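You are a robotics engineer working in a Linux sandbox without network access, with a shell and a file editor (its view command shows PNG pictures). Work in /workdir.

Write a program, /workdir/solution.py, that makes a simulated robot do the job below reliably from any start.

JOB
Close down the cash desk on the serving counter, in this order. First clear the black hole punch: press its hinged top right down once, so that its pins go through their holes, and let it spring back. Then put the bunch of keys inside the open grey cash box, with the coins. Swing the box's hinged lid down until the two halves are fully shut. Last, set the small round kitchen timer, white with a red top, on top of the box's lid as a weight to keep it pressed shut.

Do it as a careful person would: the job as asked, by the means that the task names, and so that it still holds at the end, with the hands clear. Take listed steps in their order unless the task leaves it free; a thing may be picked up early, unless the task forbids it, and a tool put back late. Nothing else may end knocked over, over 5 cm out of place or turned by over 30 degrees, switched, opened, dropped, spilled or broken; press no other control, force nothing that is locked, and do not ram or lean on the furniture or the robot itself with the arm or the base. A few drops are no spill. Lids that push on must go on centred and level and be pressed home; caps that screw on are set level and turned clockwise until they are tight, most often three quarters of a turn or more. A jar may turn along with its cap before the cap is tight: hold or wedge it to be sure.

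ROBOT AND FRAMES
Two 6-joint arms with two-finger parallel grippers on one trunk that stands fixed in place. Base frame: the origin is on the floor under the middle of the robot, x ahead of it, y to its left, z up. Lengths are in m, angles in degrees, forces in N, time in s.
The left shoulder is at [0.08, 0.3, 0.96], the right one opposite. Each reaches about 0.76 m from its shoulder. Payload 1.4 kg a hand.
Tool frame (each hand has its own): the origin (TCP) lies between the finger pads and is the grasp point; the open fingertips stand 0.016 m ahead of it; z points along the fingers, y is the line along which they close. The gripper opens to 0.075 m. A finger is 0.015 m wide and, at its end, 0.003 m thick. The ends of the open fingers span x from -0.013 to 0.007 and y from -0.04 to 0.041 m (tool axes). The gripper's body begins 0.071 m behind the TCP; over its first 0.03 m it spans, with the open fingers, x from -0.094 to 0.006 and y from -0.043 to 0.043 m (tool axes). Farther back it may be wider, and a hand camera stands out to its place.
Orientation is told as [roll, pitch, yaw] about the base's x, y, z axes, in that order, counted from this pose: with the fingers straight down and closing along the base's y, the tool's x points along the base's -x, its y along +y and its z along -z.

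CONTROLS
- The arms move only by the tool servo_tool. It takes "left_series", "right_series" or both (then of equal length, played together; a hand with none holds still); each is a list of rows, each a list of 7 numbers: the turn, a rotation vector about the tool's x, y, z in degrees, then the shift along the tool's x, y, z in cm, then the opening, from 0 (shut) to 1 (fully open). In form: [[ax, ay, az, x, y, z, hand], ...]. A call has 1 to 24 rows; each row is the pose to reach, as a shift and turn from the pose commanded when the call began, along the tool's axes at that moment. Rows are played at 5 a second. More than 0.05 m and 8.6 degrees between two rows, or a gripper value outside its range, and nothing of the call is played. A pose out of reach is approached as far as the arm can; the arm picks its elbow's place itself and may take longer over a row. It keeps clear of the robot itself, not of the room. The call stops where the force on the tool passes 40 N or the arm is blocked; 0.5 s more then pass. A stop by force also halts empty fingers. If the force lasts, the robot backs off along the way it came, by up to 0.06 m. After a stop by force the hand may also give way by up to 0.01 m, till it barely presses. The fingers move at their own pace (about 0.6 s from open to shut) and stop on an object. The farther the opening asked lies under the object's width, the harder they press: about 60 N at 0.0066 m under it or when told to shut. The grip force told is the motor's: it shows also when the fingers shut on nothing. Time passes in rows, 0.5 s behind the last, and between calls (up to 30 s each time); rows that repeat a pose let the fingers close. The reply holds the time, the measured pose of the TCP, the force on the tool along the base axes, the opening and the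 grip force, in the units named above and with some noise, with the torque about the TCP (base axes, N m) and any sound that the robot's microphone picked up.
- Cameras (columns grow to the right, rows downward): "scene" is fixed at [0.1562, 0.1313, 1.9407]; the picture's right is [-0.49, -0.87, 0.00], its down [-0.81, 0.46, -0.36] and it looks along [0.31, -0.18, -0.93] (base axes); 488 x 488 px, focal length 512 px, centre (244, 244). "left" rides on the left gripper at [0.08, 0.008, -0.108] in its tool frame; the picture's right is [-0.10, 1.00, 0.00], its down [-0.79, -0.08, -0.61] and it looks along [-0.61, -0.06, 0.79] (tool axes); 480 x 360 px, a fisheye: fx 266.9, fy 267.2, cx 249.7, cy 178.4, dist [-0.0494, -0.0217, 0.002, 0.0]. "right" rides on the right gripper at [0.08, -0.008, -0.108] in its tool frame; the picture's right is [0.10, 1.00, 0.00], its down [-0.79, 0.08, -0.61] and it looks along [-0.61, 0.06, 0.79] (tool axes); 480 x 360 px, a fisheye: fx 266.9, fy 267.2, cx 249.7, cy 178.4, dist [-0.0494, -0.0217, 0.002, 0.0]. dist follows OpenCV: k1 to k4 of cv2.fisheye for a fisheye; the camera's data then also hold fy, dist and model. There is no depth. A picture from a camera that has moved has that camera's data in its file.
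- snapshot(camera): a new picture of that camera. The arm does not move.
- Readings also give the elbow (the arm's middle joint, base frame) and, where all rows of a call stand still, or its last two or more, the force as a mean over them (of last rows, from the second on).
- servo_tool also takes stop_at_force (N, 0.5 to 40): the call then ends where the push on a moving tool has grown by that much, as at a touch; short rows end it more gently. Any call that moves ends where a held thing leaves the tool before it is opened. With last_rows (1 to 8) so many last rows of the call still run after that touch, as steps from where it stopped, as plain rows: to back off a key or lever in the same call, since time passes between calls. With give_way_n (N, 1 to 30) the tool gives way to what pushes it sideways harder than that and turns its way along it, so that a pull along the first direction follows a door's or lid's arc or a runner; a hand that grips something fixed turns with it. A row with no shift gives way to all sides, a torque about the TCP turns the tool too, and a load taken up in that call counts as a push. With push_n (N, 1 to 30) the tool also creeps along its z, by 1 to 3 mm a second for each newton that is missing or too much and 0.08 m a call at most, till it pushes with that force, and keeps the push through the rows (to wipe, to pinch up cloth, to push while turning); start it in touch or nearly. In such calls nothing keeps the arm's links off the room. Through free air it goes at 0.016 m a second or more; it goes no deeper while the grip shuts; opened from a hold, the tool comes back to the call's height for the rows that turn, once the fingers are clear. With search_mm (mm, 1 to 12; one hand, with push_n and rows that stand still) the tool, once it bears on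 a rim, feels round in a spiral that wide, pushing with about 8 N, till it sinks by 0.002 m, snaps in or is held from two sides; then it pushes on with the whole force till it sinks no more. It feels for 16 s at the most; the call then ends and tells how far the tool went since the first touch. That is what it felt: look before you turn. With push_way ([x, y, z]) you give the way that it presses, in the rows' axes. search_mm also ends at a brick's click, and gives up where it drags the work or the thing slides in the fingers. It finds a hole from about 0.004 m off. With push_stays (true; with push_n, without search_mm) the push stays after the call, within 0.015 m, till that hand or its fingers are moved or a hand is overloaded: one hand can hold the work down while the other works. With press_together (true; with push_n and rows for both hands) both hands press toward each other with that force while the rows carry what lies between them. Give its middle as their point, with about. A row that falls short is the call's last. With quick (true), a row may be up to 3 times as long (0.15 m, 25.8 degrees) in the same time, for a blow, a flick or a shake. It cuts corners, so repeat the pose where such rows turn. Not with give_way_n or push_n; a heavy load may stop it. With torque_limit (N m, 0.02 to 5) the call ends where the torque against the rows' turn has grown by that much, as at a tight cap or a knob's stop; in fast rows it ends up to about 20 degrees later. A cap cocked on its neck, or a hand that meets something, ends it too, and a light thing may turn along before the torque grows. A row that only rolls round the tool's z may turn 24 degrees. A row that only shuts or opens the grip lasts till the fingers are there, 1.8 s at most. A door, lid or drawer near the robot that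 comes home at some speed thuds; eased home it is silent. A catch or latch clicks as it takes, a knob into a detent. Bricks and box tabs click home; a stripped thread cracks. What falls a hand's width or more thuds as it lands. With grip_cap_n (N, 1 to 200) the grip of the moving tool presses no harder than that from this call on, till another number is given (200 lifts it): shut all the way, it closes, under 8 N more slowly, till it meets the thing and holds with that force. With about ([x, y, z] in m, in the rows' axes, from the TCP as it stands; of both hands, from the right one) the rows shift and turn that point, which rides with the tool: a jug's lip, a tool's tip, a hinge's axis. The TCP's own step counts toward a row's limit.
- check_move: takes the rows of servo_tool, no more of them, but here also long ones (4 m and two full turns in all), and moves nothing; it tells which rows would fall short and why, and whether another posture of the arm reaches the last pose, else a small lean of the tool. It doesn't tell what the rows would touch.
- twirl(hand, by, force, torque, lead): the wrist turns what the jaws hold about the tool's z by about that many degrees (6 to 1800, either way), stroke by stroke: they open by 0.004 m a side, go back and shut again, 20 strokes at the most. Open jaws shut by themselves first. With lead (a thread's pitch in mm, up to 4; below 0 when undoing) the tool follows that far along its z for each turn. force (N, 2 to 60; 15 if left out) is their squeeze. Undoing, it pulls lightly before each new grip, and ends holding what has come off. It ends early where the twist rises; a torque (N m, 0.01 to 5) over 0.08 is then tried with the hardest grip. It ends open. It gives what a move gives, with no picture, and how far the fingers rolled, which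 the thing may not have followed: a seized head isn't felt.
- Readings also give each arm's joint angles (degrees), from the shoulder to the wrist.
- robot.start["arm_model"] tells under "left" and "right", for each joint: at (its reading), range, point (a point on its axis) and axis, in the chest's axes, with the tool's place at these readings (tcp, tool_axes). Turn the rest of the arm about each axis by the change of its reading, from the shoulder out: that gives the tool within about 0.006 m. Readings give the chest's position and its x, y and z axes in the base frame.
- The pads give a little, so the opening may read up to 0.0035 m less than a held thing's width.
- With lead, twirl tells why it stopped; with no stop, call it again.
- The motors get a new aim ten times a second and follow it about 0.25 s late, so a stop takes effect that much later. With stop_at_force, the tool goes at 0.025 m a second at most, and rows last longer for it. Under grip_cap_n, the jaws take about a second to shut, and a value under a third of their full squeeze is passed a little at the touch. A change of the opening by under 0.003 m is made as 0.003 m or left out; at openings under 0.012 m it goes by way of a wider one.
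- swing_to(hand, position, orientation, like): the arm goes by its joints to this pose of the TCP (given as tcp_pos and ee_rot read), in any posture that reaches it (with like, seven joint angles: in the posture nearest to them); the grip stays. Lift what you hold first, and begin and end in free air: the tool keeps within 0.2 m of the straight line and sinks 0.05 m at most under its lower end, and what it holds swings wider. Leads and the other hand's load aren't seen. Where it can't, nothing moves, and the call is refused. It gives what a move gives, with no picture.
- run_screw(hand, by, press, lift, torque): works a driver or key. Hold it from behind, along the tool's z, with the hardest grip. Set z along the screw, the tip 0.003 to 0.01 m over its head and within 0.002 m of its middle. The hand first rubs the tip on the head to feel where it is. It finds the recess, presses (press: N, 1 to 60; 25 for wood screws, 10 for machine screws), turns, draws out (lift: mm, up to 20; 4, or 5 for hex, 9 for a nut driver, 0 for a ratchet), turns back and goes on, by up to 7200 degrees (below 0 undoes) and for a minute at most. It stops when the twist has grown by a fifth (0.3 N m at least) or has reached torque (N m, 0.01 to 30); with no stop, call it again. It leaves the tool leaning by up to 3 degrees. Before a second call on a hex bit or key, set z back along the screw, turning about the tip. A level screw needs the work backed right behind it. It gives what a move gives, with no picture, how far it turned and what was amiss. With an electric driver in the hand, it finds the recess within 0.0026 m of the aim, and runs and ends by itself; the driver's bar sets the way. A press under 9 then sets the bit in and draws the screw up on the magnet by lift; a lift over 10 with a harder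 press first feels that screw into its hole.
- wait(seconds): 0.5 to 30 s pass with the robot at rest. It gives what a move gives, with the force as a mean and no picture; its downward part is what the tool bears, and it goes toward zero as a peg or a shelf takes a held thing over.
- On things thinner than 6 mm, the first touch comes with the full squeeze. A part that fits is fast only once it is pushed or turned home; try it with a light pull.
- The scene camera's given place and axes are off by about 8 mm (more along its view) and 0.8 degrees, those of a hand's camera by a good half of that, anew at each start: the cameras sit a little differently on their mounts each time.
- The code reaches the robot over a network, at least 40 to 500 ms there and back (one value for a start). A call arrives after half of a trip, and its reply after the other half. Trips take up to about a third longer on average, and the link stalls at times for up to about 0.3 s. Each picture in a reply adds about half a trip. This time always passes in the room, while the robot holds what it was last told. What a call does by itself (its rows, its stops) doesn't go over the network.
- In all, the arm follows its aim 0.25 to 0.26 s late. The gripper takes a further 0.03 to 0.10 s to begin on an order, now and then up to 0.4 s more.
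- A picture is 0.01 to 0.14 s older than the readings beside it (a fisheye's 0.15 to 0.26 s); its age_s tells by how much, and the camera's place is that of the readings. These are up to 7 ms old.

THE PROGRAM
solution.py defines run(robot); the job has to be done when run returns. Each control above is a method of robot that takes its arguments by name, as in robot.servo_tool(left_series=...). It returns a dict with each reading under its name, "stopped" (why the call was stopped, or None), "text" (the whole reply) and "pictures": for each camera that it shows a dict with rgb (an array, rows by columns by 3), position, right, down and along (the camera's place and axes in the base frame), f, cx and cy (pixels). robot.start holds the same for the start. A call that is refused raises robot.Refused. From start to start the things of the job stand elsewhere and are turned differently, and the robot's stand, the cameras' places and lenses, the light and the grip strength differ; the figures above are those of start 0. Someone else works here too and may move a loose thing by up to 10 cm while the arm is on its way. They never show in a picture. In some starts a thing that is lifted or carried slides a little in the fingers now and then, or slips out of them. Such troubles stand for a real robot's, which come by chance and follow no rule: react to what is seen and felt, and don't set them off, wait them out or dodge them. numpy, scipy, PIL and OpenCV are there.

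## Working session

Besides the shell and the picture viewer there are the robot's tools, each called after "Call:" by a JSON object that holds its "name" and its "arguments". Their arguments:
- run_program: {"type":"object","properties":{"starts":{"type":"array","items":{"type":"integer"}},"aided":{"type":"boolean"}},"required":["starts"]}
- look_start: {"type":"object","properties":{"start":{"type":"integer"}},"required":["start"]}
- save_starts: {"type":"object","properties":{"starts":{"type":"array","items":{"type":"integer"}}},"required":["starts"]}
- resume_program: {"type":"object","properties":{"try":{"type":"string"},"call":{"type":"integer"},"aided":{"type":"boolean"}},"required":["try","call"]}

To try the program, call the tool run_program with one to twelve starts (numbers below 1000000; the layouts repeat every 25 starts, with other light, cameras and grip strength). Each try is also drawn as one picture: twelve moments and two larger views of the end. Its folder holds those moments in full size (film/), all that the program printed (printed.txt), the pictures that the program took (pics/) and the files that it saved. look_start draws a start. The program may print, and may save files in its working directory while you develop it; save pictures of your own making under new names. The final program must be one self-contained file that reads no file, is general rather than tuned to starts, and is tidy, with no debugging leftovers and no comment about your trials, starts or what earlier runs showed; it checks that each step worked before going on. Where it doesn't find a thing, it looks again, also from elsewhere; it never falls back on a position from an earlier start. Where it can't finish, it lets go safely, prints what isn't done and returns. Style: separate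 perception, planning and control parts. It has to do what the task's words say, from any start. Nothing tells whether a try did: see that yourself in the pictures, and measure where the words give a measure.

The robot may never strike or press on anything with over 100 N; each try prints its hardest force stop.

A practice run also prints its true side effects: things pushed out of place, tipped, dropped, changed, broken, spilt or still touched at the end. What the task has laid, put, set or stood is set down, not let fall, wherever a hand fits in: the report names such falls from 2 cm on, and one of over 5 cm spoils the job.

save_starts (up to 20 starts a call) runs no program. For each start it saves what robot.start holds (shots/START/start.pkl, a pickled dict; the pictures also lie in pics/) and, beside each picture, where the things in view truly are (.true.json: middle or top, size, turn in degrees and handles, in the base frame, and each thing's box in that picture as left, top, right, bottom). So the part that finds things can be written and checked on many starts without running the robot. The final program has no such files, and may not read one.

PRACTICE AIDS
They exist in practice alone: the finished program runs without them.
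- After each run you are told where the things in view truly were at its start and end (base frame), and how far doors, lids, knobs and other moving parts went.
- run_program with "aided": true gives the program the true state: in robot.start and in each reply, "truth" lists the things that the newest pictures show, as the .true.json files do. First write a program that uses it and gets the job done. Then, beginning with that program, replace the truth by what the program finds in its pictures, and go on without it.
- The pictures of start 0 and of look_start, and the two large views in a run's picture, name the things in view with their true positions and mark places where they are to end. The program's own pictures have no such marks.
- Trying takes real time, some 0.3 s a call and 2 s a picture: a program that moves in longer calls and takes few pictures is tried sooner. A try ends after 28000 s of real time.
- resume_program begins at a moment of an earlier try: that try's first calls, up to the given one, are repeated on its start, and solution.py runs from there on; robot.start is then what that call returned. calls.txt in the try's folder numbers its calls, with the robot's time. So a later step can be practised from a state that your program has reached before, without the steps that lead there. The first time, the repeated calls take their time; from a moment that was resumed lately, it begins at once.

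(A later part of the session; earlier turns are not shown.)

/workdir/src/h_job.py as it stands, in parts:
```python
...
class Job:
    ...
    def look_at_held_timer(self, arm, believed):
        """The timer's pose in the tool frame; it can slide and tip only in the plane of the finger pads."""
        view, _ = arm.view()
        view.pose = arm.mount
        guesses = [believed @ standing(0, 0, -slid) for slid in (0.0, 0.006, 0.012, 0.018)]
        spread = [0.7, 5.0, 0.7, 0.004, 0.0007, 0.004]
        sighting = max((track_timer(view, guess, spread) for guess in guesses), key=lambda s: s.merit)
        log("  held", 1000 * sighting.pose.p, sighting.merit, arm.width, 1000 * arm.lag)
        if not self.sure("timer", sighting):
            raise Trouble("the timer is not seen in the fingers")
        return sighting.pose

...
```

View /workdir/work/a.png

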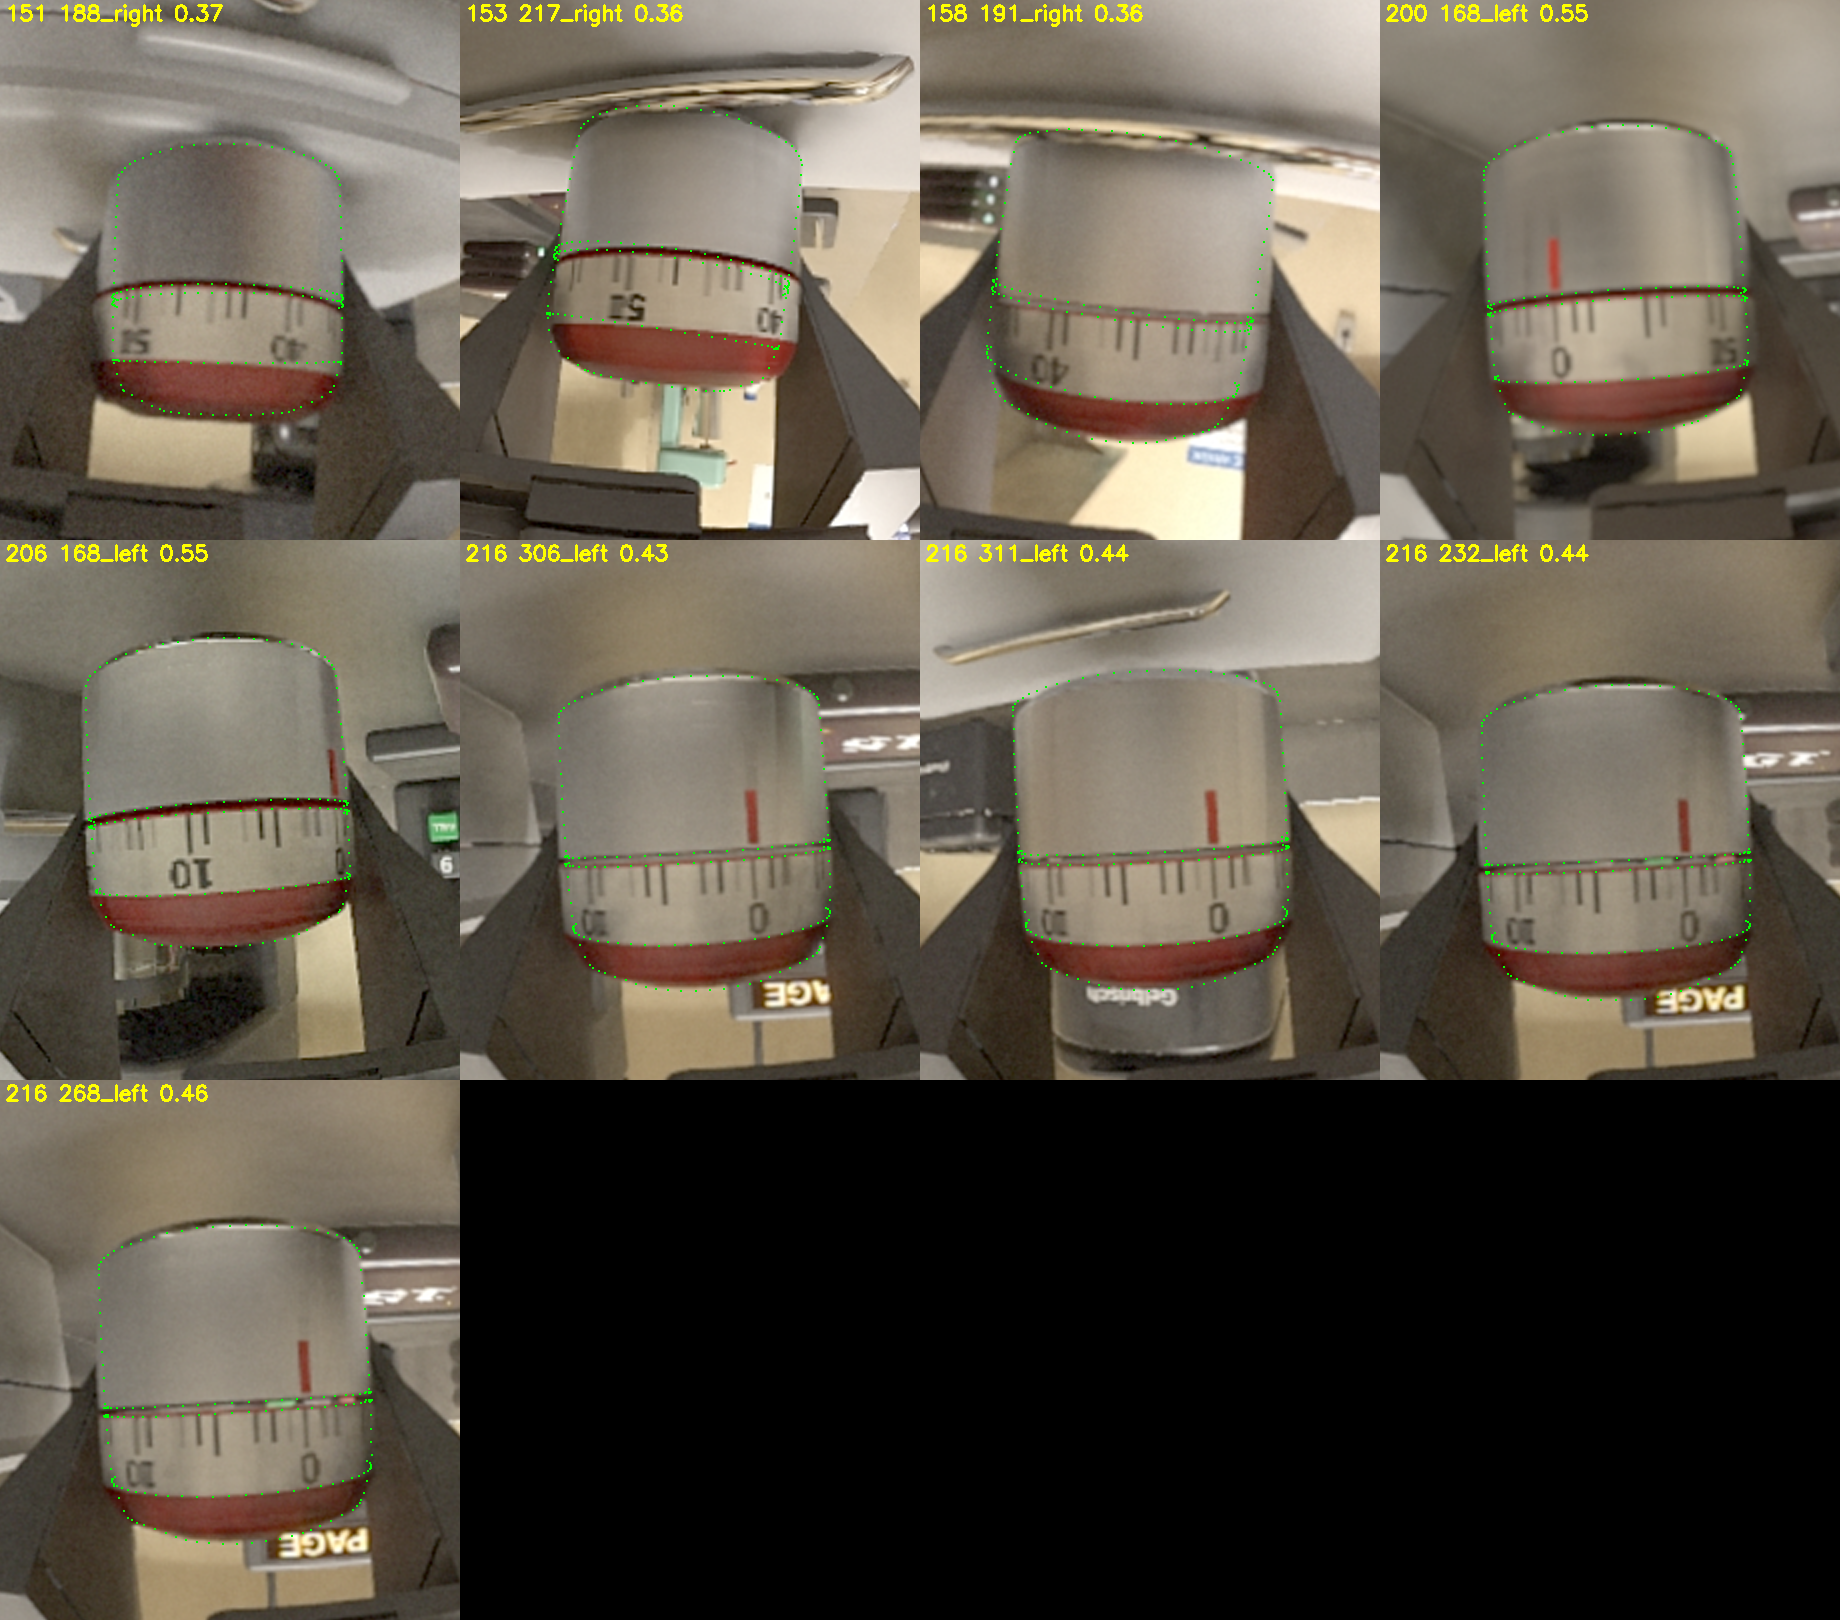

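```bash
cd /workdir && sed -i 's/spread = \[0.7, 5.0, 0.7, 0.004, 0.0007, 0.004\]/spread = [1.5, 5.0, 1.5, 0.004, 0.0007, 0.004]/' src/h_job.py && python3 work/final.py && python3 -m pyflakes solution.py; python3 -c "import solution" && diff work/keep_026_final.py solution.py
```

```text
1736 lines; over 130: 0 over 120: 0
632c632
< def track_timer(view, guess, shift, tilt):
---
> def track_timer(view, guess, spread):
637,638c637
<         spread = share * np.array([tilt, tilt, 0.01, shift, shift, shift])
<         sighting = fit(edges, model, sighting.pose, spread, sighting.pose.at(0.03 * UP), blurs)
---
>         sighting = fit(edges, model, sighting.pose, share * np.array(spread), sighting.pose.at(0.03 * UP), blurs)
676,680c675,681
< def find_mount(view, tool, width):
<     """Where the hand's camera truly sits in the tool frame, from how it sees its fingers."""
<     spread = [0.2, 0.2, 0.2, 0.004, 0.004, 0.004]
<     sighting = fit(colour_edges(view), finger_edges(width), tool, spread, count=800)
<     return (sighting.pose if sighting.match > 0.25 else tool).inverse() @ view.pose
---
> def find_fingers(view, width):
>     """Where a hand's camera sees its own fingers; the view's pose is its told place in the tool frame."""
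>     edges, model = colour_edges(view), finger_edges(width)
>     guesses = [standing(*view.pose.R @ [0.0, down, along])
>                for down, along in product((-0.005, 0.0, 0.005), (-0.01, 0.0, 0.01))]
>     fits = [fit(edges, model, guess, [0.2] * 3 + [0.003] * 3, blurs=(4.0, 2.0, 1.0), count=400) for guess in guesses]
>     return max(fits, key=lambda s: s.match)
1211c1212,1213
<         self.mount = find_mount(first_view, self.reading, self.width)
---
>         self.mount, self.mount_match = self.told_mount, 0.3
>         self.learn_mount(first_view)
1337a1340,1347
>     def learn_mount(self, view):
>         """Find where the camera truly sits on the hand, from how it sees the open fingers, till they match well."""
>         if self.mount_match < 0.42 and self.opening > 0.05:
>             view.pose = self.told_mount
>             fingers = find_fingers(view, self.width)
>             if fingers.match > self.mount_match:
>                 self.mount, self.mount_match = fingers.pose.inverse() @ self.told_mount, fingers.match
> 
1341a1352
>         self.learn_mount(view)
1485a1497,1498
>         elif name == "punch":
>             sighting = track_punch(view, believed)
1487c1500
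<             sighting = track_punch(view, believed) if name == "punch" else track_timer(view, believed, 0.006, 0.01)
---
>             sighting = track_timer(view, believed, [0.01] * 3 + [0.006] * 3)
1493,1496c1506,1511
<         """How the timer sits in the fingers now; it may have slid down."""
<         view, tool = arm.view()
<         guesses = [(tool @ believed).shifted(-slid * UP) for slid in (0.0, 0.009, 0.018)]
<         sighting = max((track_timer(view, guess, 0.005, 5.0) for guess in guesses), key=lambda s: s.merit)
---
>         """The timer's pose in the tool frame; it can slide and tip only in the plane of the finger pads."""
>         view, _ = arm.view()
>         view.pose = arm.mount
>         guesses = [believed @ standing(0, 0, -slid) for slid in (0.0, 0.006, 0.012, 0.018)]
>         spread = [1.5, 5.0, 1.5, 0.004, 0.0007, 0.004]
>         sighting = max((track_timer(view, guess, spread) for guess in guesses), key=lambda s: s.merit)
1499c1514
<         return tool.inverse() @ sighting.pose
---
>         return sighting.pose
python3.13: No module named pyflakes
```

Call:
{"name": "run_program", "arguments": {"starts": [213,216,206], "aided": false}}

```text
start 213: the program ran to its end; ended at 320 s after 158 calls; force stops 0; side effects: none; picture: runs/028_start213/film.png
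truly, at the start (base frame, m): hole punch lever middle [0.51, 0.21, 0.938], turned to -0.0 degrees (shut 0.0, open 16.0); bunch of keys middle [0.473, -0.435, 0.883], turned -48.0 degrees; cash box top [0.503, -0.127, 0.884], turned -86.0 degrees; cash box lid middle [0.633, -0.118, 1.014], turned to 105.0 degrees (shut 0.0, open 105.0); kitchen timer middle [0.479, 0.083, 0.897], turned 117.0 degrees; coin middle [0.489, -0.205, 0.885], turned -102.0 degrees; coin middle [0.482, -0.155, 0.885], turned -62.0 degrees; hole punch middle [0.52, 0.21, 0.899], turned -90.0 degrees; coin middle [0.538, -0.198, 0.885], turned 98.0 degrees; coin middle [0.475, -0.106, 0.885], turned -22.0 degrees; cash box middle [0.503, -0.127, 0.906], turned -86.0 degrees; coin middle [0.531, -0.148, 0.885], turned 138.0 degrees; dial middle [0.479, 0.083, 0.928], turned to 0.0 degrees (shut 0.0, open 355.0); coin middle [0.468, -0.056, 0.885], turned 18.0 degrees; coin middle [0.524, -0.099, 0.885], turned 178.0 degrees; coin middle [0.517, -0.049, 0.885], turned -142.0 degrees
truly, at the end (base frame, m): hole punch lever middle [0.51, 0.21, 0.938], turned to -0.0 degrees (shut 0.0, open 16.0); bunch of keys middle [0.496, -0.125, 0.888], turned -26.0 degrees; cash box top [0.504, -0.127, 0.884], turned -86.0 degrees; cash box lid middle [0.501, -0.127, 0.956], turned to -0.0 degrees (shut 0.0, open 105.0); kitchen timer middle [0.46, -0.129, 0.98], turned 102.0 degrees; coin middle [0.489, -0.204, 0.885], turned -102.0 degrees; dial middle [0.46, -0.129, 1.01], turned to 0.0 degrees (shut 0.0, open 355.0); hole punch middle [0.52, 0.21, 0.899], turned -90.0 degrees; desk bell middle [0.57, 0.57, 0.911], turned 90.0 degrees; coin middle [0.482, -0.155, 0.885], turned -63.0 degrees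; cash box middle [0.504, -0.127, 0.906], turned -86.0 degrees; card reader enter key middle [0.635, -0.493, 0.905], slid to -0.0 (shut 0.0, open 0.002); card reader cancel key middle [0.64, -0.461, 0.905], slid to -0.0 (shut 0.0, open 0.002); coin middle [0.476, -0.105, 0.885], turned -22.0 degrees; coin middle [0.532, -0.148, 0.885], turned 138.0 degrees
truly, parts that move: hole punch lever turns from 0 (shut) to 16 (open) degrees: -0 at the start, -0 to 16 on the way, -0 at the end; cash box lid turns from 0 (shut) to 105 (open) degrees: 105 at the start, -0 to 105 on the way, -0 at the end; dial turns from 0 (shut) to 355 (open) degrees: 0 at the start, 0 to 0 on the way, 0 at the end; card reader cancel key slides from 0 (shut) to 2 (open) mm: -0 at the start, -0 to -0 on the way, -0 at the end; card reader enter key slides from 0 (shut) to 2 (open) mm: -0 at the start, -0 to -0 on the way, -0 at the end; butter lid turns from 0 (shut) to 95 (open) degrees: -0 at the start, -0 to -0 on the way, -0 at the end; pager one key slides from 0 (shut) to 4 (open) mm: -0 at the start, -0 to -0 on the way, -0 at the end; pager four key slides from 0 (shut) to 4 (open) mm: -0 at the start, -0 to -0 on the way, -0 at the end
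The cash desk is closed down.

start 216: the program ran to its end; ended at 319 s after 164 calls; force stops 0; side effects: none; picture: runs/028_start216/film.png
truly, at the start (base frame, m): hole punch lever middle [0.51, 0.21, 0.938], turned to -0.0 degrees (shut 0.0, open 16.0); bunch of keys middle [0.459, -0.344, 0.883], turned 88.0 degrees; cash box top [0.55, -0.1, 0.884], turned -94.0 degrees; cash box lid middle [0.68, -0.109, 1.014], turned to 105.0 degrees (shut 0.0, open 105.0); kitchen timer middle [0.554, 0.093, 0.897], turned -119.0 degrees; hole punch middle [0.52, 0.21, 0.899], turned -90.0 degrees; coin middle [0.525, -0.175, 0.885], turned -110.0 degrees; coin middle [0.525, -0.125, 0.885], turned -70.0 degrees; coin middle [0.575, -0.175, 0.885], turned 90.0 degrees; coin middle [0.525, -0.075, 0.885], turned -30.0 degrees; cash box middle [0.55, -0.1, 0.906], turned -94.0 degrees; coin middle [0.575, -0.125, 0.885], turned 130.0 degrees; dial middle [0.554, 0.093, 0.928], turned to 0.0 degrees (shut 0.0, open 355.0); coin middle [0.575, -0.075, 0.885], turned 170.0 degrees; coin middle [0.525, -0.025, 0.885], turned 10.0 degrees; guest pager middle [0.67, 0.3, 0.89], turned -90.0 degrees
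truly, at the end (base frame, m): hole punch lever middle [0.51, 0.21, 0.938], turned to -0.0 degrees (shut 0.0, open 16.0); cash box lid middle [0.548, -0.099, 0.956], turned to -0.0 degrees (shut 0.0, open 105.0); kitchen timer middle [0.509, -0.096, 0.98], turned -125.0 degrees; desk bell middle [0.57, 0.57, 0.911], turned 90.0 degrees; hole punch middle [0.52, 0.21, 0.899], turned -90.0 degrees; card reader enter key middle [0.635, -0.493, 0.905], slid to -0.0 (shut 0.0, open 0.002); card reader cancel key middle [0.64, -0.461, 0.905], slid to -0.0 (shut 0.0, open 0.002); dial middle [0.509, -0.096, 1.01], turned to 0.0 degrees (shut 0.0, open 355.0)
truly, parts that move: hole punch lever turns from 0 (shut) to 16 (open) degrees: -0 at the start, -0 to 16 on the way, -0 at the end; cash box lid turns from 0 (shut) to 105 (open) degrees: 105 at the start, -0 to 105 on the way, -0 at the end; dial turns from 0 (shut) to 355 (open) degrees: 0 at the start, 0 to 0 on the way, 0 at the end; card reader cancel key slides from 0 (shut) to 2 (open) mm: -0 at the start, -0 to -0 on the way, -0 at the end; card reader enter key slides from 0 (shut) to 2 (open) mm: -0 at the start, -0 to -0 on the way, -0 at the end; pager three key slides from 0 (shut) to 4 (open) mm: -0 at the start, -0 to -0 on the way, -0 at the end; pager two key slides from 0 (shut) to 4 (open) mm: -0 at the start, -0 to -0 on the way, -0 at the end; pager one key slides from 0 (shut) to 4 (open) mm: -0 at the start, -0 to -0 on the way, -0 at the end
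The cash desk is closed down.

start 206: the program ran to its end; ended at 318 s after 169 calls; force stops 0; side effects: none; picture: runs/028_start206/film.png
truly, at the start (base frame, m): hole punch lever middle [0.56, 0.21, 0.938], turned to -0.0 degrees (shut 0.0, open 16.0); bunch of keys middle [0.539, -0.292, 0.883], turned 42.0 degrees; cash box top [0.575, -0.098, 0.884], turned 4.0 degrees; cash box lid middle [0.565, 0.032, 1.014], turned to 105.0 degrees (shut 0.0, open 105.0); kitchen timer middle [0.627, 0.06, 0.897], turned -167.0 degrees; coin middle [0.505, -0.134, 0.885], turned 109.0 degrees; hole punch middle [0.57, 0.21, 0.899], turned -90.0 degrees; coin middle [0.554, -0.126, 0.885], turned 68.0 degrees; coin middle [0.497, -0.084, 0.885], turned -52.0 degrees; coin middle [0.547, -0.077, 0.885], turned -92.0 degrees; cash box middle [0.575, -0.098, 0.906], turned 4.0 degrees; coin middle [0.603, -0.119, 0.885], turned 28.0 degrees; coin middle [0.596, -0.07, 0.885], turned -132.0 degrees; coin middle [0.653, -0.112, 0.885], turned -12.0 degrees; guest pager middle [0.72, 0.3, 0.89], turned -90.0 degrees; dial middle [0.627, 0.06, 0.928], turned to 0.0 degrees (shut 0.0, open 355.0)
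truly, at the end (base frame, m): hole punch lever middle [0.56, 0.21, 0.938], turned to -0.0 degrees (shut 0.0, open 16.0); cash box lid middle [0.575, -0.1, 0.956], turned to -0.0 degrees (shut 0.0, open 105.0); kitchen timer middle [0.553, -0.056, 0.98], turned 171.0 degrees; hole punch middle [0.57, 0.21, 0.899], turned -90.0 degrees
truly, parts that move: hole punch lever turns from 0 (shut) to 16 (open) degrees: -0 at the start, -0 to 16 on the way, -0 at the end; cash box lid turns from 0 (shut) to 105 (open) degrees: 105 at the start, -0 to 105 on the way, -0 at the end; dial turns from 0 (shut) to 355 (open) degrees: 0 at the start, 0 to 0 on the way, 0 at the end; card reader cancel key slides from 0 (shut) to 2 (open) mm: -0 at the start, -0 to -0 on the way, -0 at the end; card reader enter key slides from 0 (shut) to 2 (open) mm: -0 at the start, -0 to -0 on the way, -0 at the end; coffee machine switch turns from -7 (shut) to 7 (open) degrees: -7 at the start, -7 to -7 on the way, -7 at the end; butter lid turns from 0 (shut) to 95 (open) degrees: -0 at the start, -0 to -0 on the way, -0 at the end; creamer lid turns from 0 (shut) to 95 (open) degrees: -0 at the start, -0 to -0 on the way, -0 at the end
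The cash desk is closed down.
```

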